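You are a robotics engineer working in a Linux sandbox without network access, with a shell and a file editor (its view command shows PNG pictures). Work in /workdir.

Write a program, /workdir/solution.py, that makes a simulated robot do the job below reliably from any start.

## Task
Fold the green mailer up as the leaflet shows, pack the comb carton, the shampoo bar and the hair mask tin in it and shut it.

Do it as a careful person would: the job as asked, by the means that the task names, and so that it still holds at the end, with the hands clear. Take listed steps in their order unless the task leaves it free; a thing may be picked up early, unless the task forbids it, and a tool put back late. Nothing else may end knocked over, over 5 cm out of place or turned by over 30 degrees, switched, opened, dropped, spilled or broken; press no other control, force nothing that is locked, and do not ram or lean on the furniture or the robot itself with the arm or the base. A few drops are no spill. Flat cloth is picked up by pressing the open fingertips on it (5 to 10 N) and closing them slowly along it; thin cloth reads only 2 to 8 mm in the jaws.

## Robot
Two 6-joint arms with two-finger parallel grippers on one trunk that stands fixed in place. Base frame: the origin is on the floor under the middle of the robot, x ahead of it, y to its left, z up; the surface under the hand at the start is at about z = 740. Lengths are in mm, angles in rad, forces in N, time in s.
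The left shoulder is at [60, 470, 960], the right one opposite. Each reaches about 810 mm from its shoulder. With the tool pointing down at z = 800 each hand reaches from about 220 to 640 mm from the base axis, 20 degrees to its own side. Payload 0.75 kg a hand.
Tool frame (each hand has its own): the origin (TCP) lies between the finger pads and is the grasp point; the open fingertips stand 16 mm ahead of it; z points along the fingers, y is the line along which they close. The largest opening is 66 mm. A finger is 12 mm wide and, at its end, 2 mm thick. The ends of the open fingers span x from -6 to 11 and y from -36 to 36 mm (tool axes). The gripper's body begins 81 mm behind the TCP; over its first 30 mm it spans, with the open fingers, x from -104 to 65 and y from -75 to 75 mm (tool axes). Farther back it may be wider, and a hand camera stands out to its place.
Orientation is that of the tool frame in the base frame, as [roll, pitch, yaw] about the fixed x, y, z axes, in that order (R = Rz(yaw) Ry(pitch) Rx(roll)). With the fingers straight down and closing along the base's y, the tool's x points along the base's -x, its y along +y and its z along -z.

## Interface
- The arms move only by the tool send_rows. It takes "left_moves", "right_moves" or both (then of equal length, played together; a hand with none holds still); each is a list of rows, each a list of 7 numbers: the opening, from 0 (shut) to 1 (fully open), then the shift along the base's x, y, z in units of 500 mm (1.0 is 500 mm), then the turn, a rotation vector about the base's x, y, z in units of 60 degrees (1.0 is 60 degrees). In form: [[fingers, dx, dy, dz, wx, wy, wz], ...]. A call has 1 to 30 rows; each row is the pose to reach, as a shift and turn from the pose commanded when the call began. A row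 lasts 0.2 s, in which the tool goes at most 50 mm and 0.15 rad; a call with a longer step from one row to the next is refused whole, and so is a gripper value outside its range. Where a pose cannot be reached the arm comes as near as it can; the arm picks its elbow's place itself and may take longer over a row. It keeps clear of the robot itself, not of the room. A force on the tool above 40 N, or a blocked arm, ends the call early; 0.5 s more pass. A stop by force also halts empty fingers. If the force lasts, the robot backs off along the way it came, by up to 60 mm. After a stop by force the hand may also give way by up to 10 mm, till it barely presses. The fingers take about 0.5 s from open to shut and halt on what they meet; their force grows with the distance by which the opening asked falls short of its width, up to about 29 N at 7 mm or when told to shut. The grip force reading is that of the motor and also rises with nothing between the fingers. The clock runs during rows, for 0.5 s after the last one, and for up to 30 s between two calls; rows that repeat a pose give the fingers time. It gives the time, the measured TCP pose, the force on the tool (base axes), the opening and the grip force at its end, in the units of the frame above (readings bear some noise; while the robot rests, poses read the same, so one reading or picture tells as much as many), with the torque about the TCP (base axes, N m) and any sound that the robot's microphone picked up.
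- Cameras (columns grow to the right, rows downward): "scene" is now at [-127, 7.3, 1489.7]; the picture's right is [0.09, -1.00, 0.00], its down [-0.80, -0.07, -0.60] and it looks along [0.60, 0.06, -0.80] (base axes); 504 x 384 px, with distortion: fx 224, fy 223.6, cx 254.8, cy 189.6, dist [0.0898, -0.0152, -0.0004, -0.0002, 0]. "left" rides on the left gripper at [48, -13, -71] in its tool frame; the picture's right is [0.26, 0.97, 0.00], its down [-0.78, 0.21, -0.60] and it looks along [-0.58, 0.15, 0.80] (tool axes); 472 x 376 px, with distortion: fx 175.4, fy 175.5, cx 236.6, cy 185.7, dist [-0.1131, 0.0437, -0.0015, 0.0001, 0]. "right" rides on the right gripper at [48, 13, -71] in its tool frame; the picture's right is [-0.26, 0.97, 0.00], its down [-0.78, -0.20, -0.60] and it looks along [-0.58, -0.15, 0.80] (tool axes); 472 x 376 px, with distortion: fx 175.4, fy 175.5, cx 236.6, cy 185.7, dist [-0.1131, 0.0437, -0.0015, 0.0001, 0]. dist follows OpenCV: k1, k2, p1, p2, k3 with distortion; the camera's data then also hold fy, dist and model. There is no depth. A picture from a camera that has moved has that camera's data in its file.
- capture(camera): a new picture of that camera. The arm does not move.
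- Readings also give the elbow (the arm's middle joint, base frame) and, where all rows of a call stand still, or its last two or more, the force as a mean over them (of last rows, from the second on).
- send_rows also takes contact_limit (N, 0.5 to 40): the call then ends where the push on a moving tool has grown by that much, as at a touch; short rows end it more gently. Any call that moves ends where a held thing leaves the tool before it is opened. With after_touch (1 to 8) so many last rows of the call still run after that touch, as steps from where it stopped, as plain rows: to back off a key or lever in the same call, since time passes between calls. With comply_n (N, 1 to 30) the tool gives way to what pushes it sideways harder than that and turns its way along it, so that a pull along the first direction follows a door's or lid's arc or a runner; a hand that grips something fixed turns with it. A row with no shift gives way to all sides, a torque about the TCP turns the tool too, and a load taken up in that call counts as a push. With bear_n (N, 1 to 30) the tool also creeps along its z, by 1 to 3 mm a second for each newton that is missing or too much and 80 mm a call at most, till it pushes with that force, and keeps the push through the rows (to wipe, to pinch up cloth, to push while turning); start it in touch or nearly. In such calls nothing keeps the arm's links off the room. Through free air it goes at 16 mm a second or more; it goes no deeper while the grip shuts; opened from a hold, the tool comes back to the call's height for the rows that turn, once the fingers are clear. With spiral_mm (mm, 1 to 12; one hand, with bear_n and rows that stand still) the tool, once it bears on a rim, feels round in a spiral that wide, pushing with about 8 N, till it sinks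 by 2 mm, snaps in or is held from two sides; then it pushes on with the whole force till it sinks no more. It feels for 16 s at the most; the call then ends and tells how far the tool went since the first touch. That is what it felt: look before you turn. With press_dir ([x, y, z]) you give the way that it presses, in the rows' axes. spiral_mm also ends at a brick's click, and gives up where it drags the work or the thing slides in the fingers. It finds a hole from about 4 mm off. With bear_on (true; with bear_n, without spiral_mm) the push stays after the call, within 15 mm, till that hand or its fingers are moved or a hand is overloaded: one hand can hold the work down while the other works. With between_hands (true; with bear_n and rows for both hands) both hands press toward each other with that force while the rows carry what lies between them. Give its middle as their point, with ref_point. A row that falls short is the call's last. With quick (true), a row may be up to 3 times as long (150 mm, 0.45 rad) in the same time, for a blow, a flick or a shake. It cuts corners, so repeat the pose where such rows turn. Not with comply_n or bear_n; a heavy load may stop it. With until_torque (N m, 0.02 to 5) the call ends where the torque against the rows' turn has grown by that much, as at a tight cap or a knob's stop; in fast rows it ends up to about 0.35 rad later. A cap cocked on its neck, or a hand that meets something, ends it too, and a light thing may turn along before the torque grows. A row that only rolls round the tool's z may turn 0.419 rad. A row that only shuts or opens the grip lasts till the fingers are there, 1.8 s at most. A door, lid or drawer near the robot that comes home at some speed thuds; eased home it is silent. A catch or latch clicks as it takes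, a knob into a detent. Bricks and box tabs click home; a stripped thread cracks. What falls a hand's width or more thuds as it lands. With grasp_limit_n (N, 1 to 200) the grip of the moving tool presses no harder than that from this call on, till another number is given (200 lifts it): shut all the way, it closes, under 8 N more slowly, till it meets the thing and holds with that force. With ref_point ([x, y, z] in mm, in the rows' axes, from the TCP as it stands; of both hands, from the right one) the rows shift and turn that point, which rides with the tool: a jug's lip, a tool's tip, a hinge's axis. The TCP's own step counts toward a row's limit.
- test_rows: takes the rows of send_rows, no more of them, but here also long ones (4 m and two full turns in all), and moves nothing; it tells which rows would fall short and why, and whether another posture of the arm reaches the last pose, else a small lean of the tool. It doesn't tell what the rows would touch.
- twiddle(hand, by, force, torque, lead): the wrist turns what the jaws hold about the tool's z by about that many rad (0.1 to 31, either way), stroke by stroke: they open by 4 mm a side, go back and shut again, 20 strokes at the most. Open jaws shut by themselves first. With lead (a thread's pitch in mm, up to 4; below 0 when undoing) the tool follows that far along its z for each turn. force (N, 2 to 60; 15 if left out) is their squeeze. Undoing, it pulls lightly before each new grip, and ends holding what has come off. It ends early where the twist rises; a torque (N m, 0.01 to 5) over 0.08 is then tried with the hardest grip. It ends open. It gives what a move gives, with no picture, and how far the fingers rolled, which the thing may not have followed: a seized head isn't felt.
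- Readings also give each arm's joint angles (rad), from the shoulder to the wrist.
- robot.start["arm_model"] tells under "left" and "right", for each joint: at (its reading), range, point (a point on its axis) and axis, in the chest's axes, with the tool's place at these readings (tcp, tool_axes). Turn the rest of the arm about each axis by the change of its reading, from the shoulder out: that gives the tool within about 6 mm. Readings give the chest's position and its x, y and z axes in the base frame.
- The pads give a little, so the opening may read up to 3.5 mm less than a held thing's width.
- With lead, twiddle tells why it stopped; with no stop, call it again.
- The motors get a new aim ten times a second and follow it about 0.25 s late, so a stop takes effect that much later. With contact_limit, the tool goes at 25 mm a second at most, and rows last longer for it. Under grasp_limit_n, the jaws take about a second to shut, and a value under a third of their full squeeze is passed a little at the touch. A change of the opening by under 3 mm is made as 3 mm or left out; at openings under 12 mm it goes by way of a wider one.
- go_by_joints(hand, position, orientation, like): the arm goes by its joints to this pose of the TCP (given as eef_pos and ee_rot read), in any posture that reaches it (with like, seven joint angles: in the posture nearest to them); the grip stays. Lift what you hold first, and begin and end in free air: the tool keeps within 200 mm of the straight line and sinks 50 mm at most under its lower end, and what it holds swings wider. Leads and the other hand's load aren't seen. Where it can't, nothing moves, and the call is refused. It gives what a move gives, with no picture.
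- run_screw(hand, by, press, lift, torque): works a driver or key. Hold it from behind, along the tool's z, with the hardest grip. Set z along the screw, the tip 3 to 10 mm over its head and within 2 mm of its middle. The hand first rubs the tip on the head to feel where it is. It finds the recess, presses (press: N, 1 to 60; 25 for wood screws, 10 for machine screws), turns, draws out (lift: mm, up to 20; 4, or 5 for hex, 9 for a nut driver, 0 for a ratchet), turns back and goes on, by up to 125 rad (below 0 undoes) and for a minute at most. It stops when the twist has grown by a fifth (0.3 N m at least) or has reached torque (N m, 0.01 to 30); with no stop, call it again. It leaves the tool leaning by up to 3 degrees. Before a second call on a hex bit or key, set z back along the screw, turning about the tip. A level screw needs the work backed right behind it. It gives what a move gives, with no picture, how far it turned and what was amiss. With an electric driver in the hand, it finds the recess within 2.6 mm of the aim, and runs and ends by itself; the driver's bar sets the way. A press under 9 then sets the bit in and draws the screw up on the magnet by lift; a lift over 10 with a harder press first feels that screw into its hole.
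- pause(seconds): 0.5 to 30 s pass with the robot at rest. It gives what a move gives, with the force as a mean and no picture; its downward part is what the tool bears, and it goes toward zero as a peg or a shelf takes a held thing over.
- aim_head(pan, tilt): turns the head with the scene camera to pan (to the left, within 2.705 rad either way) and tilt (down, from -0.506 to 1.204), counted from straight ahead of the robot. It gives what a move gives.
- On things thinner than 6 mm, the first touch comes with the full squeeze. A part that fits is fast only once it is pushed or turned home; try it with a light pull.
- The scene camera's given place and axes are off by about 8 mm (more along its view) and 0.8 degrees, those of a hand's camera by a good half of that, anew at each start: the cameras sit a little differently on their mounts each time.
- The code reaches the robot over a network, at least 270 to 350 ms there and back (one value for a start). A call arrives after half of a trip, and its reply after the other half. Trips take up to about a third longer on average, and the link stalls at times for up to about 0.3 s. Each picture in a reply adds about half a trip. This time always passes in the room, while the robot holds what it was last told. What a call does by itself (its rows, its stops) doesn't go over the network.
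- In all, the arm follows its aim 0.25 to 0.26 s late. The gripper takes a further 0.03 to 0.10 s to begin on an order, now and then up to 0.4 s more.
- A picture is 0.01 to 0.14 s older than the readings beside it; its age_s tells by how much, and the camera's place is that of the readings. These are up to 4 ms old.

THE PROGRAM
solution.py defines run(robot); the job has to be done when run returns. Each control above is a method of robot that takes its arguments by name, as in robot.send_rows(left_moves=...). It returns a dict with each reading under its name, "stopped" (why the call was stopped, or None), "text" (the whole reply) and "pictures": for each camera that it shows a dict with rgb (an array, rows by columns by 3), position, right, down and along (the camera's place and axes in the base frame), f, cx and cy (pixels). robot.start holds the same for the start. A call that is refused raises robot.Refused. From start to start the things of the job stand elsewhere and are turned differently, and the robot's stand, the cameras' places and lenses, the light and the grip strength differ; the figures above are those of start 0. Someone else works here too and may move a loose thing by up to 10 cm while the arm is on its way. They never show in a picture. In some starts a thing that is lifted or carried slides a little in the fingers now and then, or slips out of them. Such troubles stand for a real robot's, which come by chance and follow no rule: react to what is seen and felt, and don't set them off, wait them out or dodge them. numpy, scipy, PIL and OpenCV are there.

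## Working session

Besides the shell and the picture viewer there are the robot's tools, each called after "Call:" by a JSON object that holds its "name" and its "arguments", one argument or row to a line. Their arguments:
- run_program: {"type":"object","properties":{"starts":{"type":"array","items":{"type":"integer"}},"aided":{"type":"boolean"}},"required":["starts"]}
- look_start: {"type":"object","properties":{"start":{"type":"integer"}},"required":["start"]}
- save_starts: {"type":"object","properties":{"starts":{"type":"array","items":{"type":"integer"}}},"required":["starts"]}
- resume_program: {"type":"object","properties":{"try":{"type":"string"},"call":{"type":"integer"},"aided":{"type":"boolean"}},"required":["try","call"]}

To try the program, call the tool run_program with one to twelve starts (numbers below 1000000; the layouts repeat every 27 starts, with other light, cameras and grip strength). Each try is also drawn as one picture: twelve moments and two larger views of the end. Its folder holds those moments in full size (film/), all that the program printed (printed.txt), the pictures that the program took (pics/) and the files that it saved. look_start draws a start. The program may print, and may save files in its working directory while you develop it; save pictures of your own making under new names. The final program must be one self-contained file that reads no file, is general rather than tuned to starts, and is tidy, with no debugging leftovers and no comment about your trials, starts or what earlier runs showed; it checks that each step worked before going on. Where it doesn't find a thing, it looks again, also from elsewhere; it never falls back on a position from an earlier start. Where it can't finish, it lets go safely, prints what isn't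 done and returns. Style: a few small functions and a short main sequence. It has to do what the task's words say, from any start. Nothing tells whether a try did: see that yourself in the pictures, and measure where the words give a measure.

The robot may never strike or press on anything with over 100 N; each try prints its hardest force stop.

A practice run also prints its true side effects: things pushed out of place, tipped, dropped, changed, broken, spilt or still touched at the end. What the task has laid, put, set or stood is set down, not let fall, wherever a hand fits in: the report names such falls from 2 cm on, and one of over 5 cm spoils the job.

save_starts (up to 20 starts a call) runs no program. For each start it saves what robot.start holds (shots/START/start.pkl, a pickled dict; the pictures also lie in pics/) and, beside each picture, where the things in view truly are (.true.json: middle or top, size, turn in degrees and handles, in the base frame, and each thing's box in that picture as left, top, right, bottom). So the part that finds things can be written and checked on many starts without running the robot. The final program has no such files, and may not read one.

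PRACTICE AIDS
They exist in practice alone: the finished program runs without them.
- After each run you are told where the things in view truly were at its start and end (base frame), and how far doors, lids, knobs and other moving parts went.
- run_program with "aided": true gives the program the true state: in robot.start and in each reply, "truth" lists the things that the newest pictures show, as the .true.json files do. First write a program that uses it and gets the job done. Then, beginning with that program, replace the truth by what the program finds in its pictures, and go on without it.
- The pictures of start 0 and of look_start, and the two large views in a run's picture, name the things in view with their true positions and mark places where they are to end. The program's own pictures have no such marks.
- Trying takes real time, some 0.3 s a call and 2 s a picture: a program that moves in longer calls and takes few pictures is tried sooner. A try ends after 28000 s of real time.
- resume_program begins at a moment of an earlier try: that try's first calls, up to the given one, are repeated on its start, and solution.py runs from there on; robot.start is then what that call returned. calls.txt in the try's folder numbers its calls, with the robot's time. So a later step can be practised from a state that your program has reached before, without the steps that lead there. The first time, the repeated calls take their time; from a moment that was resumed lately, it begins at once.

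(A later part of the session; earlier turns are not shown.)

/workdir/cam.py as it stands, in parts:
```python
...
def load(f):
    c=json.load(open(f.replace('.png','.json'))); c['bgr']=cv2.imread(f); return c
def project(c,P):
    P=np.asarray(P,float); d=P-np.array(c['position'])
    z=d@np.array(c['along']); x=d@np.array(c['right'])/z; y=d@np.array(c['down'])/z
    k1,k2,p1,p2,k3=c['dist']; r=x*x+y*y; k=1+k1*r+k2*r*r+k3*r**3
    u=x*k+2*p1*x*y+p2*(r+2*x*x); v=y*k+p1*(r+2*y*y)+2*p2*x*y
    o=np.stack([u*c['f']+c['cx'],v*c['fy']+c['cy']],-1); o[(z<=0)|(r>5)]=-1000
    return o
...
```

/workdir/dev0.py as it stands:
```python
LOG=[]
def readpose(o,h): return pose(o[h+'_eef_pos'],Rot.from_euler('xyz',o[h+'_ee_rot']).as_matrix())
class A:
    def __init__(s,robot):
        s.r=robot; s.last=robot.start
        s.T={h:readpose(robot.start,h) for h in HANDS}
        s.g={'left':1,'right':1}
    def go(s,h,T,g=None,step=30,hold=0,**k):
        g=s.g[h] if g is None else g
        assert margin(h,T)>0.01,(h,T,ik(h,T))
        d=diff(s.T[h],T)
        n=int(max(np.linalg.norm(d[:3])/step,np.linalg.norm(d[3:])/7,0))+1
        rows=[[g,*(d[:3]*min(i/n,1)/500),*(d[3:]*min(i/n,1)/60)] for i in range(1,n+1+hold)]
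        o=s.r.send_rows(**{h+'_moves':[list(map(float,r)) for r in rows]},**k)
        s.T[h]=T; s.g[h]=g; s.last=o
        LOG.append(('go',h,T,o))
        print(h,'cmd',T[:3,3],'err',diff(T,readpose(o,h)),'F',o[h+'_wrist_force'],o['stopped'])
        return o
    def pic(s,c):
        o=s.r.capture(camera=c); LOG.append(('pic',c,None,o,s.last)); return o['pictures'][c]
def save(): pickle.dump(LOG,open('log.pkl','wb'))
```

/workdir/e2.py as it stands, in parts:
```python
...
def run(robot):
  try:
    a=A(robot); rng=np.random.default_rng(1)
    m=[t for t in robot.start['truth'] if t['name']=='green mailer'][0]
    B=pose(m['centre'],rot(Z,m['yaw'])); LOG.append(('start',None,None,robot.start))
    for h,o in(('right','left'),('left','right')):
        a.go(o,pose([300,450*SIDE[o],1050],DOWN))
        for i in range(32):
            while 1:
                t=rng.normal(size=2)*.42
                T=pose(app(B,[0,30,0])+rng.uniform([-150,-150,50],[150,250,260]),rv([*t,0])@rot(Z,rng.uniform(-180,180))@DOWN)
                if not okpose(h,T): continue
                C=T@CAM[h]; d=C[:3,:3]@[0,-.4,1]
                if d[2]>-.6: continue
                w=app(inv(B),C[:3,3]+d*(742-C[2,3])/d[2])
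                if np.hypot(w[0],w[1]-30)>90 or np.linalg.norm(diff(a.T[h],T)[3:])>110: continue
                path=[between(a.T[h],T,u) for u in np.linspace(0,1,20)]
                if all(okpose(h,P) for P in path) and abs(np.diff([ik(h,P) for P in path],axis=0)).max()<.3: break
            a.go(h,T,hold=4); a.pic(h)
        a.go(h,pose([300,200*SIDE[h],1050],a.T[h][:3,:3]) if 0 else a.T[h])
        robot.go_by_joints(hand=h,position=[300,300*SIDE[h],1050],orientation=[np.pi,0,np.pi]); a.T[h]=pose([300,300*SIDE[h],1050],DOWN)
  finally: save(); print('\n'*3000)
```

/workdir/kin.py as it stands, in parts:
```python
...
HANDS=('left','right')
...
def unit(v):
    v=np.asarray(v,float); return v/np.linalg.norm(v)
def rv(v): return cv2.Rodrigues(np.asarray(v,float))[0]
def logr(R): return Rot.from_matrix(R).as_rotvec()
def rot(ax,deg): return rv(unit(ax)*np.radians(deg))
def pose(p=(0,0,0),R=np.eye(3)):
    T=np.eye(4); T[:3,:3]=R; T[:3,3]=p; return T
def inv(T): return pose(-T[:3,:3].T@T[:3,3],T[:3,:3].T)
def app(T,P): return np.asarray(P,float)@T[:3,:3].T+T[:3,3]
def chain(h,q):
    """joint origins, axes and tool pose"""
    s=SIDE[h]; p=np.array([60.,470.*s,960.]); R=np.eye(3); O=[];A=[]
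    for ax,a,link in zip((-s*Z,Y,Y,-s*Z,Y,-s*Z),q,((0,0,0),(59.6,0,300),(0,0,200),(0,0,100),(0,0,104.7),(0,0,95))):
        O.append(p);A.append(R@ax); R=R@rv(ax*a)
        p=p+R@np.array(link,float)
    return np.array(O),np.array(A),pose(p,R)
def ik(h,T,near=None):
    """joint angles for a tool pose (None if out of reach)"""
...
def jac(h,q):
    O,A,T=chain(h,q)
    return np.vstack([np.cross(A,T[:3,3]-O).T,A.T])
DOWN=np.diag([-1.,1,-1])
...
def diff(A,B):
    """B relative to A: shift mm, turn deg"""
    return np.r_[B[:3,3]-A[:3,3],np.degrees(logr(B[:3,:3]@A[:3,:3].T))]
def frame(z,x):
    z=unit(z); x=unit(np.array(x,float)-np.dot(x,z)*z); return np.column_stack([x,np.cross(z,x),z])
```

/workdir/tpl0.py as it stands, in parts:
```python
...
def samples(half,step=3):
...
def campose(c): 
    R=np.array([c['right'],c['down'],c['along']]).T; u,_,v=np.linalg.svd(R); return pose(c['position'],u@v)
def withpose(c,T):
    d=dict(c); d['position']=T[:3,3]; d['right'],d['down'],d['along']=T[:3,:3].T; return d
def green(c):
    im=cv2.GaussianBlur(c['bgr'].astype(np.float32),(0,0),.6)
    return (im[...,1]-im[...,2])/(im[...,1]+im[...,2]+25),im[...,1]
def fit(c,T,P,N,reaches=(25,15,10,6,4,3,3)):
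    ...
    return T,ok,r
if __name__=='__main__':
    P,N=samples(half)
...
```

```bash
cd /workdir; cat > cal1.py <<'E'
from tpl0 import *
import json,sys
half=[(10,-130),(90,-130),None,(92,-128),(118,-126.5),(143,-111),(143,-62.5),None,(145,-60.5),(164,-60.5),None,(172,-55),(241,-55),(241,-46),None,(241,-17),(241,17),None,(241,46),(241,55),(172,55),None,(164,60.5),(145,60.5),None,(143,62.5),(143,111),(118,126.5),(98,128),None,(96,136),(108,142),(125,157),(143,180),(143,215),(83,237),None,(76,247),(76,290),(73.6,299),(67,305.6),(58,308),(0,308)]
def truthpose(things):
    T={t['name']:t for t in things}; m=T['green mailer']
    L={'front wall':(0,-94.3),'back wall':(0,94.5),'left outer wall':(-129,0),'right outer wall':(129,0),'left front ear':(-116.3,-93.1),'right front ear':(116.3,-93.1),'left back ear':(-116.3,93.1),'right back ear':(116.3,93.1),'lid':(0,187.4),'left wall top':(-167.8,0),'right wall top':(167.8,0),'left inner wall':(-206,0),'right inner wall':(206,0)}
    a=np.array([complex(*v) for k,v in L.items() if 'green mailer '+k in T]+[0]);b=np.array([complex(*T['green mailer '+k]['centre'][:2]) for k in L if 'green mailer '+k in T]+[complex(*m['centre'][:2])])
    r=np.sum((b-b.mean())*np.conj(a-a.mean())); r/=abs(r); c=b.mean()-r*a.mean()
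    return pose([c.real,c.imag,740],rv(Z*np.angle(r)))
def coarse(c,T,P,N):
    g,lum=green(c); s=cv2.GaussianBlur(np.clip((g-.02)*10,-1,1)*(lum>30),(0,0),2.5)
    A=np.vstack([P[::4]-N[::4]*7,P[::4]+N[::4]*7]); w=np.repeat([1,-1],len(A)//2)
    best=np.zeros(3)
    for span,n in((9,10),(1.5,5)):
        g1=np.linspace(-span,span,n); E=best+np.stack(np.meshgrid(g1,g1,g1),-1).reshape(-1,3)
        Pc=app(inv(T),A); Q=np.einsum('kji,nj->kni',Rot.from_rotvec(np.radians(E)).as_matrix(),Pc)
        uv=project(withpose(c,np.eye(4)),Q); V=map_coordinates(s,[uv[...,1],uv[...,0]],order=1)
        h=len(A)//2; sc=(np.maximum(V[:,:h],0)*np.maximum(-V[:,h:],0)).sum(1); best=E[sc.argmax()]
    return T@pose(R=rv(np.radians(best)))
if __name__=='__main__':
  P,N=samples(half); D=[]
  for run in sys.argv[1:]:
    L=pickle.load(open(f'runs/{run}/log.pkl','rb')); B=truthpose(L[0][3]['truth']); prev={}
    for e in L:
        if e[0]=='go': prev.setdefault(e[1],[]).append((e[2],e[3]))
        if e[0]!='pic': continue
        h=e[1]; c=dict(e[3]['pictures'][h]); c['bgr']=c.pop('rgb')[...,::-1].copy()
        T0=inv(B)@campose(c); T,ok,r=fit(c,coarse(c,T0,P,N),P,N,(12,8,6,4,3,3))
        q=np.delete(e[4][h+'_joint angles'],2)
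        D.append(dict(run=run,h=h,c=c,B=B,T=T,q=q,cmd=prev[h][-1][0],cmd0=prev[h][-2][0] if len(prev[h])>1 else prev[h][-1][0],o=e[4],n=ok.sum(),res=np.median(abs(r))))
        print(run,h,ok.sum(),round(np.median(abs(r)),2),diff(B@T0,B@T),np.degrees(q))
  pickle.dump(D,open('cal.pkl','wb'))
E
python3 cal1.py 006_start0 006_start9 | awk 'NR%3==0'; python3 - <<'E'
from kin import *
from tpl0 import campose
D=pickle.load(open('cal.pkl','rb'))
np.set_printoptions(precision=3)
for k in (0,1,32,33,64,65,96,97):
    d=D[k]; h=d['h'];o=d['o']; T=pose(o[h+'_eef_pos'],Rot.from_euler('xyz',o[h+'_ee_rot']).as_matrix()); M=inv(T)@campose(d['c']); print(h,M[:3,3],M[:3,2],M[:3,0],diff(chain(h,d['q'])[2],T))
E
```

```text
006_start0 right 371 0.26 [  6.9 -10.5  11.3   5.2   1.3  -4.1] [29.1 44.  64.1 30.4 97.2 73.9]
006_start0 right 252 0.24 [-0.8 -0.3 10.2  3.8  3.6 -4.5] [ 64.5   0.4 124.6 -24.9  44.  116.3]
006_start0 right 266 0.24 [ 2.1 -1.8 11.6  4.7  2.6 -4.3] [49.2 34.5 82.8  3.3 66.9 71.9]
006_start0 right 262 0.25 [ 2.1 -5.1 12.5  4.5  3.  -4.1] [ 54.4  16.7 100.    3.   60.4 116.4]
006_start0 right 224 0.22 [ 1.8  1.2  9.7  4.1  1.9 -5.3] [ 47.3  11.2 124.2   0.4  39.4  57.3]
006_start0 right 30 0.46 [ -3.3   0.8 -15.2  -6.9  12.8   1.7] [ 69.4  23.4 103.  -22.7  59.2 -12.7]
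006_start0 right 144 0.26 [-2.3  1.7  5.1  2.7  2.2 -4.6] [  46.7   14.8  114.8    8.    54.4 -129.9]
006_start0 right 145 0.25 [-3.3 -5.   5.2  4.   1.5 -5. ] [  37.5   29.2   95.8   16.3   66.6 -132.5]
006_start0 right 184 0.47 [-9.9 -2.8  0.6  2.6  3.9 -5.3] [ 71.8   9.1 123.7 -29.7  55.9 -48.5]
006_start0 right 288 0.26 [ -4.2 -10.2   0.1   5.6   1.8  -2.8] [  34.8   28.2   68.9    0.4  100.4 -140.7]
006_start0 left 328 0.25 [-1.3 -4.9  6.9 -1.8  1.4  3.5] [62.9 30.  84.8  1.3 44.3 20.9]
006_start0 left 139 0.79 [ 19.3 -11.2  18.3  -5.1  14.3   9.8] [ 49.7  27.1  90.7  28.4  35.8 -97.7]
006_start0 left 310 0.21 [-4.2  0.2  2.2 -2.6  1.9  2.7] [ 72.6  40.7  59.7 -20.2  62.7 -60.9]
006_start0 left 273 0.26 [-3.1  0.5  2.  -2.5  1.8  2.7] [ 60.5  67.6  24.7  -1.9  67.8 -75.5]
006_start0 left 207 0.24 [ 3.3 -0.3  5.5 -1.6  2.1  3. ] [ 65.8  54.7  54.6  -9.5  35.2 144.6]
006_start0 left 308 0.23 [-2.5 -0.4  5.5 -2.   1.3  2.8] [ 56.2  35.6  58.2   7.7  68.4 -37.1]
006_start0 left 109 0.22 [22.1  4.8 -1.  -0.8  6.6  5.9] [ 56.4  58.8  44.3  21.   74.7 127.2]
006_start0 left 336 0.25 [ 6.4  1.6  6.  -0.5  2.2  3.3] [ 50.7  27.2 107.6  92.7  26.   14. ]
006_start0 left 306 0.23 [-2.4 -1.8  5.9 -1.5  1.7  3.6] [ 49.1  41.   75.1  34.   46.2 -71.4]
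006_start0 left 318 0.23 [-4.6 -0.7  3.9 -2.1  1.7  3.1] [ 66.4  32.1  69.7  -2.2  64.4 -69.1]
006_start0 left 105 0.69 [ -7.4  34.9 -12.4 -15.5   5.9   0.5] [ 59.2   5.1 108.1   1.4  37.9 -37.7]
006_start9 right 421 0.26 [12.1 -5.7  6.2  2.3  3.4  0.1] [50.3 20.3 91.8 16.3 54.5 58.5]
006_start9 right 304 0.25 [14.4 -6.5  0.2 -1.2  3.7 -1.7] [ 65.6  13.1 107.9 -23.1  48.2 114.8]
006_start9 right 266 0.23 [12.2 -6.4  4.2  2.   4.6  0.4] [51.9 49.1 55.6  3.3 79.6 75. ]
006_start9 right 286 0.25 [ 13.1 -12.1   2.3   1.5   4.3   0.3] [ 56.8  29.5  79.1   2.8  68.3 119.3]
006_start9 right 149 0.22 [ 9.1 -5.3 -1.6 -0.1  3.4 -0.2] [ 56.   21.4  96.9  -1.3  57.1 129.3]
006_start9 right 255 0.26 [ 2.9 -6.7 -0.6  1.5  4.7 -0.2] [ 45.7  34.2  77.7  -4.5  64.8 -33.6]
006_start9 right 162 0.26 [  9.1 -20.2  -7.4  -0.    4.6  -1.1] [  61.    30.3   87.5  -14.9   54.2 -115. ]
006_start9 right 426 0.25 [ 3.2 -9.6 -5.4 -1.6  5.3 -0.4] [ 71.7  23.7  75.2 -26.8  86.1 -35.1]
006_start9 right 49 0.27 [-34.5  48.1  -7.5  -9.3  -3.1   9.7] [  47.8   23.9  107.8   10.8   32.5 -123.9]
006_start9 right 220 0.27 [  7.4 -15.8  -5.    0.6   4.8   0.4] [  57.3   29.    74.6   -8.3   76.2 -142.5]
006_start9 right 273 0.26 [ -0.2 -15.5  -7.2   0.    4.4  -1. ] [ 60.3  29.   80.9 -21.   66.6 -56.3]
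006_start9 left 391 0.32 [-2.3  2.3  7.9 -0.8  1.5  4.1] [60.  54.6 42.4  7.9 85.1 31.7]
006_start9 left 100 0.2 [13.5 11.8 -5.9 -1.8  6.1  6.1] [48.5 37.1 90.7 39.9 28.3 99. ]
006_start9 left 239 0.23 [-5.   6.1  2.2 -1.9  2.4  4.4] [62.1 37.4 84.9 -7.9 27.4  8.7]
006_start9 left 311 0.47 [ 4.2  6.5  5.1 -2.4  2.3  3.5] [  70.3   38.3   58.9  -19.9   63.4 -150.2]
006_start9 left 360 0.25 [-3.8  6.2  4.8 -1.4  2.3  4.4] [ 62.6  22.2  83.3  -3.2  57.5 -39.7]
006_start9 left 323 0.3 [-3.7  4.   7.7 -0.9  1.9  3.8] [53.2 43.4 47.1  9.7 82.5 -5.6]
006_start9 left 314 0.22 [-5.1 -1.   2.3 -2.2  2.3  3.9] [ 75.2  26.3  91.5 -44.   44.9 121.5]
006_start9 left 423 0.26 [-0.4  3.6  9.2 -1.3  2.9  4.4] [58.9 30.7 81.8 20.4 43.3 46. ]
006_start9 left 361 0.27 [ 7.1  3.6 12.2 -0.2  2.8  4.5] [41.4 31.5 87.6 49.1 54.9 58.9]
006_start9 left 198 0.22 [-3.  -5.4  4.5 -1.3  0.8  4.3] [ 64.   54.4  46.5 -13.7  84.4  72.8]
right [ 47.7    13.565 -70.807] [-0.577 -0.152  0.803] [-0.255  0.967 -0.001] [ 0.084 -0.334  0.222 -0.08  -0.045 -0.237]
right [ 47.766  13.575 -70.647] [-0.577 -0.154  0.802] [-0.257  0.966 -0.   ] [ 0.369  0.027 -0.11   0.014  0.007 -0.111]
left [ 47.985 -14.792 -71.213] [-0.576  0.152  0.803] [ 0.255  0.967 -0.001] [ 0.275  0.266  0.548 -0.083 -0.117  0.049]
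left [ 46.27  -12.38  -71.525] [-0.576  0.153  0.803] [ 0.255  0.967 -0.001] [-0.669 -0.418 -0.002 -0.093  0.102  0.025]
right [ 48.317  13.487 -71.279] [-0.577 -0.152  0.803] [-0.254  0.967  0.   ] [ 0.44  -0.439  0.322 -0.088 -0.147 -0.04 ]
right [ 47.994  13.408 -70.848] [-0.576 -0.152  0.803] [-0.254  0.967  0.002] [-0.457  0.148 -0.718 -0.001  0.093 -0.131]
left [ 49.337 -13.449 -71.625] [-0.576  0.154  0.803] [ 0.258  0.966 -0.   ] [ 0.069 -0.112  0.308 -0.022 -0.073  0.037]
left [ 47.149 -13.967 -71.056] [-0.577  0.153  0.802] [0.258 0.966 0.001] [-0.209 -0.022  0.16  -0.018 -0.075  0.055]
```

```bash
cd /workdir; cat > cal2.py <<'E'
from cal1 import *
from scipy.optimize import least_squares
CAM={'left':pose([48,-13,-71],frame([-0.576,0.153,0.803],[0.256,0.967,0])),'right':pose([48,13,-71],frame([-0.576,-0.153,0.803],[-0.256,0.967,0]))}
P,N=samples(half)
def info(c,T):
    T,ok,r=fit(c,T,P,N,(3,))
    d=withpose(c,T); uv=project(d,P); t=project(d,P+np.cross(N,Z)*.5)-uv; t/=np.linalg.norm(t,axis=1,keepdims=True)+1e-9; n=t[:,::-1]*[1,-1]
    f=lambda T:np.sum(project(withpose(c,T),P[ok])*n[ok],1)
    J=np.column_stack([(f(T@pose(e[:3],rv(np.radians(e[3:]))))-f(T)) for e in np.eye(6)*.01])/.01
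    H=J.T@J/.35**2/10
    C=np.linalg.inv(H)+np.diag([.3,.3,.3,.08,.08,.08])**2
    return np.linalg.cholesky(np.linalg.inv(C)).T
def grav(h,q):
    O,A,T=chain(h,q); tip=T[:3,3]
    ms=[(1,.8,(O[1]+O[2])/2+.2*(O[2]-O[1])),(2,.32,(O[2]+O[3])/2+.2*(O[3]-O[2])),(3,.41,(O[3]+O[4])/2),(4,.12,(O[4]+O[5])/2),(5,.6,app(T,[-12,0,-100]))]
    return np.array([sum(np.cross(p-O[j],[0,0,-9.81e-3*m])@A[j] for k,m,p in ms if k>=j) for j in range(6)])
def local(A,B):
    M=inv(A)@B; return np.r_[M[:3,3],np.degrees(logr(M[:3,:3]))]
def six(v): return pose(v[:3],rv(np.radians(v[3:])))
if __name__=='__main__':
  D=[d for d in pickle.load(open('cal.pkl','rb')) if d['n']>140 and d['res']<.33]
  for d in D:
    d['W']=info(d['c'],d['T']); h=d['h']; d['tau']=grav(h,d['q']); d['qc']=ik(h,d['cmd']); d['dq']=d['qc']-ik(h,d['cmd0']); 
  pickle.dump(D,open('cal2.pkl','wb'))
  for run in sorted({d['run'] for d in D}):
    for h in HANDS:
        S=[d for d in D if d['run']==run and d['h']==h]
        def model(x,d):
            q=d['q']+np.radians(x[:6]+x[6:12]*d['tau']+x[12:18]*np.sign(d['dq'])+x[30:36]*np.tanh(d['tau']/.02))
            return pose([330,0,740])@six(x[18:24])@pose([-330,0,-740])@chain(h,q)[2]@CAM[h]@six(x[24:30])
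        for name,sg in dict(off=[3]*6+[1e-3]*12+[1e-2]*6+[3]*3+[.5]*3+[1e-3]*6,offg=[3]*6+[3]*6+[1e-3]*6+[1e-2]*6+[3]*3+[.5]*3+[1e-3]*6,base=[1e-3]*18+[30]*3+[5]*3+[3]*3+[.5]*3+[1e-3]*6,bo=[3]*6+[1e-3]*12+[30]*3+[5]*3+[3]*3+[.5]*3+[1e-3]*6,bog=[3]*12+[1e-3]*6+[30]*3+[5]*3+[3]*3+[.5]*3+[1e-3]*6,all=[3]*12+[1]*6+[30]*3+[5]*3+[3]*3+[.5]*3+[1]*6).items():
            sg=np.array(sg)
            f=lambda x:np.r_[np.concatenate([d['W']@local(d['B']@d['T'],model(x*sg,d)) for d in S]),x]
            r=least_squares(f,np.zeros(36),loss='soft_l1',f_scale=2,max_nfev=15); x=r.x*sg
            E=np.array([diff(model(x,d)@inv(CAM[h]),d['B']@d['T']@inv(CAM[h])) for d in S])
            print(run,h,len(S),name,round(r.cost),np.median(abs(E),0)*1.48,'\n    ',*x.reshape(6,6))
E
python3 cal2.py
```

```text
006_start0 left 29 off 154 [0.6 1.3 1.4 0.2 0.1 0.2] 
     [-0.  -0.2 -0.2  1.4 -0.6  2.8] [ 0.  0.  0.  0. -0. -0.] [-0.  0. -0. -0.  0.  0.] [-0.  0. -0. -0. -0.  0.] [-0.5  2.1 -1.9 -0.5  0.1  0. ] [ 0.  0.  0.  0. -0. -0.]
006_start0 left 29 offg 136 [0.5 1.4 1.  0.3 0.1 0.2] 
     [-0.  -0.9  0.3  1.4 -0.6  2.8] [-0.   0.1 -0.1  0.3  0.1 -0.5] [ 0.  0. -0. -0.  0.  0.] [-0.  0. -0. -0.  0.  0.] [-0.4  1.5 -1.1 -0.5  0.1  0. ] [-0. -0.  0.  0. -0.  0.]
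006_start0 left 29 base 614 [2.1 1.1 1.9 0.3 0.4 0.3] 
     [ 0. -0. -0.  0. -0.  0.] [-0. -0. -0.  0. -0.  0.] [ 0.  0.  0. -0.  0.  0.] [-4.6 -8.4 -1.4 -1.4  0.9  1.3] [-2.5  5.1 -4.4 -0.5  1.3 -1.6] [ 0. -0. -0.  0. -0.  0.]
006_start0 left 29 bo 122 [0.6 1.1 1.3 0.2 0.1 0.2] 
     [-0.  -0.2 -0.5  1.3 -0.6  2.4] [ 0.  0.  0.  0. -0. -0.] [ 0.  0. -0. -0.  0.  0.] [-2.7  2.2 -0.8  0.1  0.4  0.4] [-0.3  1.4 -0.7 -0.5  0.1  0. ] [ 0. -0. -0.  0. -0. -0.]
006_start0 left 29 bog 114 [0.5 1.1 1.1 0.2 0.1 0.1] 
     [-0.  -0.7  0.1  1.3 -0.6  2.4] [ 0.   0.1 -0.1  0.3  0.1 -0.7] [ 0. -0.  0. -0.  0.  0.] [-1.8  0.8  0.3 -0.1  0.3  0.4] [-0.4  1.4 -0.6 -0.5  0.1  0. ] [ 0. -0. -0.  0. -0.  0.]
006_start0 left 29 all 110 [0.6 1.3 1.  0.2 0.1 0.2] 
     [-0.  -0.6  0.3  1.3 -0.6  2.4] [ 0.   0.1 -0.2  0.1  0.3 -2.1] [ 0. -0.  0. -0.  0.  0.] [-1.6  0.5  1.  -0.1  0.2  0.4] [-0.4  1.4 -0.6 -0.5  0.1  0. ] [-0.  -0.1  0.   0.1 -0.   0. ]
006_start0 right 27 off 536 [1.8 3.  1.9 0.4 0.1 0.2] 
     [-1.2 -0.5  0.4  5.2 -1.1  0.6] [ 0.  0. -0.  0. -0. -0.] [ 0.  0. -0. -0.  0.  0.] [-0.  -0.  -0.   0.3 -0.  -0. ] [-0.7  4.7 -3.3  0.   0.2  0.2] [-0. -0.  0.  0. -0. -0.]
006_start0 right 27 offg 442 [1.6 2.6 1.8 0.5 0.3 0.3] 
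     [-1.3 -1.5  0.7  5.2 -1.   0.6] [-0.   0.1 -0.   1.1 -0.  -0.9] [ 0.  0.  0.  0. -0.  0.] [-0.  -0.  -0.   0.3 -0.  -0. ] [-0.8  4.1 -2.4  0.   0.3  0.2] [ 0. -0.  0.  0. -0. -0.]
006_start0 right 27 base 2569 [9.3 6.2 7.2 0.7 1.3 1.1] 
     [-0. -0. -0.  0. -0. -0.] [-0. -0. -0.  0.  0.  0.] [-0.  0. -0. -0.  0. -0.] [ 7.2 12.9 16.5  4.1  2.3 -4.2] [-1.   4.4 -1.4  0.1  0.3  0.1] [ 0. -0. -0.  0.  0.  0.]
006_start0 right 27 bo 159 [0.9 1.6 0.9 0.2 0.2 0.2] 
     [-0.6  0.4 -1.1  4.8 -0.7  0.4] [ 0. -0.  0. -0.  0. -0.] [ 0.  0.  0.  0. -0.  0.] [-1.5 -8.3  2.2  0.5  0.5 -1. ] [-0.5  2.4 -1.2 -0.1  0.2  0.2] [ 0. -0. -0. -0.  0. -0.]
006_start0 right 27 bog 152 [0.9 1.6 0.9 0.2 0.2 0.2] 
     [-0.6  1.  -1.4  4.8 -0.8  0.4] [-0.  -0.   0.   0.1  0.2  0.1] [ 0.  0.  0.  0. -0.  0.] [-1.8 -8.6  5.2  0.6  0.4 -1. ] [-0.4  2.  -0.7 -0.1  0.2  0.2] [-0.  0. -0. -0. -0. -0.]
006_start0 right 27 all 148 [0.9 1.6 0.8 0.2 0.2 0.2] 
     [-0.6  0.9 -1.3  4.8 -0.7  0.4] [ 0.  -0.   0.   0.1  0.4  0.3] [ 0.  0.  0.  0. -0.  0.] [-1.8 -8.8  4.6  0.6  0.4 -1. ] [-0.4  1.9 -0.6 -0.1  0.2  0.2] [-0.   0.1 -0.1 -0.  -0.1 -0. ]
006_start9 left 25 off 179 [0.7 1.3 1.6 0.4 0.1 0.2] 
     [-0.6 -0.2  0.4  2.  -0.6  3.3] [ 0.  0.  0. -0.  0. -0.] [ 0.  0. -0.  0. -0. -0.] [-0. -0.  0.  0. -0.  0.] [ 1.6  0.2 -8.4 -0.2  0.  -0.2] [ 0.  0. -0. -0.  0. -0.]
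006_start9 left 25 offg 169 [0.6 1.3 1.2 0.4 0.1 0.2] 
     [-0.6 -0.5  0.2  2.  -0.6  3.3] [ 0.   0.   0.1 -0.2  0.2 -0.4] [ 0. -0.  0. -0.  0.  0.] [-0. -0.  0.  0. -0.  0.] [ 1.7  0.1 -8.3 -0.2  0.  -0.1] [ 0.  0.  0.  0.  0. -0.]
006_start9 left 25 base 987 [3.9 3.9 5.1 0.3 0.3 0.5] 
     [-0. -0. -0.  0. -0.  0.] [-0.  0. -0. -0. -0.  0.] [ 0.  0. -0. -0.  0. -0.] [-0.4 -4.   1.3 -1.   1.4  2. ] [-0.1 -0.7 -9.7 -0.2  1.4 -2.3] [ 0. -0. -0. -0. -0.  0.]
006_start9 left 25 bo 136 [0.6 1.1 1.4 0.2 0.1 0.2] 
     [-0.4  0.3  0.1  2.1 -0.7  3.4] [ 0. -0. -0.  0.  0. -0.] [ 0. -0.  0. -0. -0.  0.] [ 2.3  3.1  5.2  0.1 -0.4  0.1] [ 1.6 -0.7 -6.5 -0.1 -0.  -0.2] [ 0.  0.  0.  0.  0. -0.]
006_start9 left 25 bog 126 [0.6 1.  1.2 0.2 0.1 0.2] 
     [-0.4  0.3  0.6  2.2 -0.7  3.4] [-0.   0.  -0.1  0.2  0.2 -0.5] [ 0. -0.  0. -0. -0.  0.] [ 3.5  1.1  6.5 -0.1 -0.6  0.1] [ 1.7 -0.  -7.7 -0.1 -0.1 -0.2] [-0. -0.  0. -0.  0. -0.]
006_start9 left 25 all 121 [0.5 1.1 1.2 0.2 0.1 0.2] 
     [-0.4  0.1  0.5  2.2 -0.7  3.5] [ 0.   0.  -0.1  0.2 -0.2  1.1] [ 0. -0.  0. -0. -0.  0.] [ 3.4  1.3  6.1 -0.1 -0.6  0.1] [ 1.7 -0.1 -7.7 -0.1 -0.  -0.2] [-0.   0.   0.1 -0.   0.1 -0.1]
006_start9 right 29 off 300 [1.3 1.5 0.8 0.2 0.3 0.2] 
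     [-2.4  0.4 -0.6  4.5  2.2 -3.7] [ 0. -0. -0. -0. -0.  0.] [-0.  0. -0.  0.  0. -0.] [0.  0.  0.  0.  0.  0.1] [ 4.6  0.6  0.9 -0.1  0.3 -0. ] [-0. -0.  0. -0. -0.  0.]
006_start9 right 29 offg 270 [1.1 1.6 0.7 0.4 0.3 0.2] 
     [-2.4  1.  -0.6  4.5  2.1 -3.7] [-0.  -0.1 -0.  -0.9 -0.8 -0. ] [-0.  0. -0.  0.  0.  0.] [ 0. -0. -0.  0.  0.  0.] [ 4.6  1.3 -0.5 -0.1  0.3 -0. ] [-0.  0. -0. -0. -0.  0.]
006_start9 right 29 base 2306 [5.  4.9 7.7 0.7 0.5 0.8] 
     [-0.  0.  0.  0.  0. -0.] [-0. -0.  0. -0.  0. -0.] [-0. -0. -0.  0.  0.  0.] [ 0.3 -3.  11.6  1.4  4.3 -3.7] [ 2.6 -2.4  6.   0.3  2.4 -2.8] [ 0.  0.  0. -0.  0. -0.]
006_start9 right 29 bo 178 [0.8 1.2 0.7 0.2 0.2 0.2] 
     [-1.2  0.8 -0.1  4.5  1.8 -2.9] [-0. -0. -0. -0. -0. -0.] [-0.  0. -0.  0.  0.  0.] [11.1 -3.3  6.8  0.6 -0.3 -0.3] [ 4.7  0.6  1.  -0.   0.3  0. ] [ 0.  0.  0. -0. -0. -0.]
006_start9 right 29 bog 173 [0.9 1.2 0.7 0.2 0.2 0.2] 
     [-1.2  0.5  0.1  4.5  1.9 -2.9] [ 0.  -0.  -0.  -0.5 -0.4 -1.4] [-0.  0. -0.  0.  0.  0.] [10.7 -3.8  3.2  0.4 -0.2 -0.3] [ 4.7  1.1  0.1 -0.1  0.3  0. ] [ 0. -0. -0. -0.  0.  0.]
006_start9 right 29 all 166 [0.8 1.2 0.5 0.2 0.2 0.2] 
     [-1.2  0.6 -0.   4.5  1.9 -3. ] [-0.  -0.  -0.  -0.3 -0.6 -3.2] [-0.  0. -0. -0.  0.  0.] [10.5 -3.9  3.2  0.4 -0.1 -0.4] [ 4.7  1.2 -0.  -0.1  0.3  0. ] [ 0.   0.1 -0.  -0.   0.   0.1]
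```

```bash
cd /workdir; python3 - <<'E'
from cal2 import *
D=pickle.load(open('cal.pkl','rb'))
np.set_printoptions(precision=2)
for run in ('006_start0','006_start9'):
 for h in HANDS:
  S=[d for d in D if d['run']==run and d['h']==h]
  E=np.degrees([ik(h,d['cmd'])-d['q'] for d in S]); dq=np.degrees([ik(h,d['cmd'])-ik(h,d['cmd0']) for d in S])
  tq=np.array([jac(h,d['q']).T@np.r_[np.array(d['o'][h+'_wrist_force'])/1000,d['o'][h+'_ft_torque']] for d in S])
  G=np.array([grav(h,d['q']) for d in S])
  print(run,h)
  for j in range(6):
    p=dq[:,j]>3; m=dq[:,j]<-3
    print(' j',j,'err+ %.2f sd %.2f  err- %.2f sd %.2f'%(E[p,j].mean(),E[p,j].std(),E[m,j].mean(),E[m,j].std()),'tq/deg',np.polyfit(E[:,j],tq[:,j],1),'corr %.2f'%np.corrcoef(E[:,j],tq[:,j])[0,1],'grav %.2f'%G[:,j].mean())
  if run=='006_start0' and h=='right':
    for e,d,t in list(zip(E,dq,tq))[:16]: print(e,np.round(d),t)
E
```

```text
006_start0 left
 j 0 err+ 0.20 sd 0.38  err- -0.10 sd 0.31 tq/deg [-0.6   0.24] corr -0.18 grav 0.00
 j 1 err+ 0.11 sd 0.66  err- -1.72 sd 0.68 tq/deg [0.08 1.08] corr 0.06 grav 8.07
 j 2 err+ 0.19 sd 0.57  err- -0.41 sd 1.16 tq/deg [-1.8  0.2] corr -0.42 grav 3.55
 j 3 err+ 0.25 sd 1.52  err- -0.77 sd 1.16 tq/deg [-0.04 -0.04] corr -0.18 grav -0.08
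 j 4 err+ -0.61 sd 1.14  err- -0.88 sd 1.17 tq/deg [0.45 0.77] corr 0.17 grav 0.19
 j 5 err+ 0.51 sd 1.16  err- -0.14 sd 1.58 tq/deg [ 0.01 -0.  ] corr 0.27 grav 0.00
006_start0 right
 j 0 err+ 0.14 sd 0.46  err- -0.05 sd 0.48 tq/deg [-0.09  0.02] corr -0.05 grav 0.00
 j 1 err+ 0.73 sd 0.94  err- -0.82 sd 1.00 tq/deg [-0.3   0.64] corr -0.34 grav 5.99
 j 2 err+ 0.34 sd 0.90  err- -0.38 sd 1.33 tq/deg [-0.92  0.64] corr -0.29 grav 3.01
 j 3 err+ 0.28 sd 1.28  err- -0.03 sd 1.49 tq/deg [ 0.   -0.06] corr 0.02 grav -0.02
 j 4 err+ -0.43 sd 1.13  err- -1.48 sd 1.37 tq/deg [0.35 0.63] corr 0.21 grav -0.04
 j 5 err+ 0.26 sd 1.89  err- -0.34 sd 1.35 tq/deg [0.   0.01] corr 0.02 grav 0.00
[-0.08  1.1  -0.87  0.52  0.18  0.02] [0. 0. 0. 0. 0. 0.] [-0.89 -1.3  -0.1  -0.32  0.79 -0.01]
[-0.3  -0.77  0.03  0.7   0.05 -0.74] [-16. -26.  18.  31. -19. -51.] [-0.47  0.57 -4.03  0.17 -2.94 -0.04]
[-0.22  1.47 -2.17  0.61  1.13  0.01] [-17.  38. -47.  12.  47.  22.] [ 2.17  1.35  4.86 -0.75  3.36  0.01]
[-0.21 -0.67  0.11  3.29 -0.98 -3.58] [ 10. -33.  61. -20. -78.  31.] [-0.84  0.91 -3.26  0.05 -1.62  0.1 ]
[ 0.07  1.53 -1.62 -0.73  0.65  0.39] [ -5.  12. -15.   7.  24. -76.] [ 0.57  0.7   4.3  -0.09  2.16  0.14]
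[-0.18 -0.4  -0.22  1.13 -0.38 -0.76] [ 31. -24.  17. -42.  -1.  86.] [-0.07  1.15 -1.62 -0.14 -1.58  0.04]
[-0.58  0.89 -0.33  1.55 -0.01 -1.15] [-38.  29. -38.  57.  32. -15.] [ 1.77  0.49  4.14 -0.68  2.64 -0.09]
[-0.08  1.37 -1.3   0.64  0.58 -0.71] [ 12.   5.   3. -27. -22. -19.] [-0.35 -1.75 -0.73 -0.01  0.1   0.01]
[-0.21  1.12 -1.41  0.48  0.86 -0.87] [ 10.   1.  -8.  -2.  14. -11.] [-0.04  1.33  4.84  0.03  2.82  0.1 ]
[-0.62 -0.64  0.35  1.42 -0.58 -1.1 ] [-14. -40.  34.   7. -15.  17.] [-0.13 -0.13 -4.48  0.09 -2.58 -0.13]
[-0.66  2.02  0.24  3.17 -0.07 -3.96] [-17.  10.  21.  42. -16. -12.] [ 0.25 -1.73 -1.86  0.4   0.09 -0.08]
[-0.24  1.04 -0.6   1.25 -0.46 -1.22] [ 37.  11. -37. -49.  23.  39.] [-0.49  1.05  4.5  -0.2   2.37  0.02]
[-0.22  1.38 -2.27  0.76  1.05 -0.25] [  5.  47. -67. -22.  55.   6.] [-1.15  0.8   2.6   0.03  2.56 -0.05]
[-0.51 -0.86 -0.46  1.5  -0.13 -1.68] [-20. -33.  59.  39. -53. -22.] [-0.66  0.26 -4.53  0.29 -3.11 -0.03]
[ 0.19 -0.09 -0.5  -0.   -0.14 -0.08] [  8. -20.  33. -21. -23. -43.] [-0.54  0.3  -4.03 -0.06 -2.2   0.08]
[-0.55 -0.82 -0.44  1.57 -0.66 -1.6 ] [ 5. -2. -9.  0. 11. 68.] [-0.46  2.9   1.76 -0.09 -0.3   0.04]
006_start9 left
 j 0 err+ -0.01 sd 0.19  err- -0.14 sd 0.33 tq/deg [-0.17 -0.07] corr -0.03 grav 0.00
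 j 1 err+ 0.49 sd 0.90  err- -1.54 sd 0.99 tq/deg [0.14 1.22] corr 0.10 grav 8.06
 j 2 err+ 0.10 sd 0.92  err- -0.97 sd 1.63 tq/deg [-1.76 -0.27] corr -0.51 grav 3.50
 j 3 err+ 0.42 sd 1.75  err- 0.29 sd 1.31 tq/deg [ 0.04 -0.02] corr 0.17 grav -0.04
 j 4 err+ 0.11 sd 1.13  err- -0.48 sd 1.02 tq/deg [0.89 0.82] corr 0.28 grav 0.14
 j 5 err+ -0.22 sd 1.27  err- -0.29 sd 1.80 tq/deg [-0.   -0.01] corr -0.06 grav 0.01
006_start9 right
 j 0 err+ 0.16 sd 0.40  err- -0.12 sd 0.48 tq/deg [-0.25  0.09] corr -0.12 grav 0.00
 j 1 err+ 0.84 sd 0.61  err- -1.20 sd 1.47 tq/deg [-0.34  0.65] corr -0.37 grav 6.81
 j 2 err+ 0.97 sd 1.50  err- -0.39 sd 1.08 tq/deg [-0.84  1.32] corr -0.33 grav 3.20
 j 3 err+ 0.57 sd 1.95  err- -0.16 sd 1.42 tq/deg [-0.02 -0.04] corr -0.10 grav -0.01
 j 4 err+ -0.74 sd 1.14  err- -1.56 sd 1.52 tq/deg [0.37 1.15] corr 0.23 grav 0.01
 j 5 err+ 0.22 sd 1.65  err- 0.00 sd 1.91 tq/deg [ 0. -0.] corr 0.06 grav -0.00
```

```bash
cd /workdir; cat > e3.py <<'E'
def run(robot):
  try:
    a=A(robot); h='right'; a.T[h]=pose(a.T[h][:3,3],DOWN)
    R=rot(Z,45)@DOWN; p=np.array([330,-136,800.])
    a.go(h,pose(p,R),g=0)
    for i in range(3): a.go(h,pose(p,R),hold=2)
    for name,d in(('z',Z),('rad',unit([1,1.2,0])),('tan',unit([-1.2,1,0]))):
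        print(name)
        for s in [3,6,9,12,15,18,21,24,21,18,15,12,9,6,3,0]: a.go(h,pose(p+d*s,R))
    print('fast up'); a.go(h,pose(p+Z*60,R))
    for i in range(3): a.go(h,pose(p+Z*60,R),hold=2)
    print('press')
    for z in (775,765,762,759,756,753,750,747,744,741,738,735,738,741,744,747,750,753,756,759,762,765,768,771,774): a.go(h,pose([330,-136,z],R))
    a.go(h,pose(p,R))
  finally: save(); print('\n'*3000)
E
cat kin.py dev0.py e3.py > solution.py
```

```text
(no output)
```

Call:
{"name": "run_program", "arguments": {
  "starts": [0]
}}

```text
start 0: the program ran to its end; ended at 89 s after 82 calls; force stops 0; side effects: none; picture: runs/007_start0/film.png
truly, at the start (base frame, mm): green mailer middle [324.0, -136.0, 741.0], turned -124.0 degrees; comb carton middle [554.0, 147.0, 748.0], turned 94.0 degrees; green mailer inside top [327.0, -138.0, 743.0], turned -124.0 degrees; shampoo bar middle [281.0, 210.0, 750.0], turned -85.0 degrees; hair mask tin middle [388.0, 187.0, 749.0], turned 57.0 degrees; green mailer front wall middle [246.0, -82.0, 741.0], turned to 0.0 degrees (shut 90.0, open 0.0); green mailer back wall middle [402.0, -189.0, 741.0], turned to -0.0 degrees (shut 90.0, open 0.0); green mailer left outer wall middle [397.0, -29.0, 741.0], turned to -0.0 degrees (shut 90.0, open 0.0); green mailer right outer wall middle [251.0, -242.0, 741.0], turned to -0.0 degrees (shut 90.0, open 0.0); green mailer left front ear middle [313.0, 13.0, 741.0], turned to -0.0 degrees (shut 90.0, open 0.0); green mailer left back ear middle [466.0, -92.0, 741.0], turned to 0.0 degrees (shut 90.0, open 0.0); green mailer right front ear middle [181.0, -179.0, 741.0], turned to -0.0 degrees (shut 90.0, open 0.0); green mailer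 left wall top middle [419.0, 3.0, 741.0], turned to 0.0 degrees (shut 90.0, open 0.0); green mailer right back ear middle [335.0, -284.0, 741.0], turned to 0.0 degrees (shut 90.0, open 0.0); green mailer right wall top middle [229.0, -274.0, 741.0], turned to 0.0 degrees (shut 90.0, open 0.0); green mailer lid middle [478.0, -242.0, 741.0], turned to -0.0 degrees (shut 90.0, open 0.0)
truly, at the end (base frame, mm): green mailer middle [323.0, -135.0, 742.0], turned -124.0 degrees; comb carton middle [554.0, 147.0, 748.0], turned 94.0 degrees; green mailer inside top [327.0, -137.0, 743.0], turned -124.0 degrees; shampoo bar middle [281.0, 210.0, 750.0], turned -85.0 degrees; hair mask tin middle [388.0, 187.0, 749.0], turned 57.0 degrees; green mailer front wall middle [246.0, -82.0, 742.0], turned to 0.0 degrees (shut 90.0, open 0.0); green mailer back wall middle [402.0, -189.0, 742.0], turned to -0.0 degrees (shut 90.0, open 0.0); green mailer right outer wall middle [251.0, -242.0, 742.0], turned to 0.0 degrees (shut 90.0, open 0.0); green mailer left outer wall middle [396.0, -29.0, 742.0], turned to 0.0 degrees (shut 90.0, open 0.0); green mailer right back ear middle [335.0, -284.0, 742.0], turned to 0.0 degrees (shut 90.0, open 0.0); green mailer left front ear middle [312.0, 13.0, 742.0], turned to 0.0 degrees (shut 90.0, open 0.0); green mailer left back ear middle [466.0, -92.0, 742.0], turned to 0.0 degrees (shut 90.0, open 0.0); green mailer right wall top middle [229.0, -274.0, 742.0], turned to -0.0 degrees (shut 90.0, open 0.0); green mailer left wall top middle [418.0, 3.0, 742.0], turned to 0.0 degrees (shut 90.0, open 0.0); green mailer lid middle [478.0, -241.0, 741.0], turned to 0.0 degrees (shut 90.0, open 0.0); green mailer right inner wall middle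 [207.0, -305.0, 742.0], turned to -0.0 degrees (shut 90.0, open 0.0)
truly, parts that move: green mailer front wall turns from 90 (shut) to 0 (open) degrees: 0 at the start, 0 to 0 on the way, 0 at the end; green mailer back wall turns from 90 (shut) to 0 (open) degrees: -0 at the start, -0 to -0 on the way, -0 at the end; green mailer left outer wall turns from 90 (shut) to 0 (open) degrees: -0 at the start, -0 to -0 on the way, 0 at the end; green mailer right outer wall turns from 90 (shut) to 0 (open) degrees: -0 at the start, -0 to -0 on the way, 0 at the end; green mailer left front ear turns from 90 (shut) to 0 (open) degrees: -0 at the start, -0 to -0 on the way, 0 at the end; green mailer left back ear turns from 90 (shut) to 0 (open) degrees: 0 at the start, 0 to 0 on the way, 0 at the end; green mailer right front ear turns from 90 (shut) to 0 (open) degrees: -0 at the start, -0 to -0 on the way, 0 at the end; green mailer left wall top turns from 90 (shut) to 0 (open) degrees: 0 at the start, 0 to 0 on the way, 0 at the end
```

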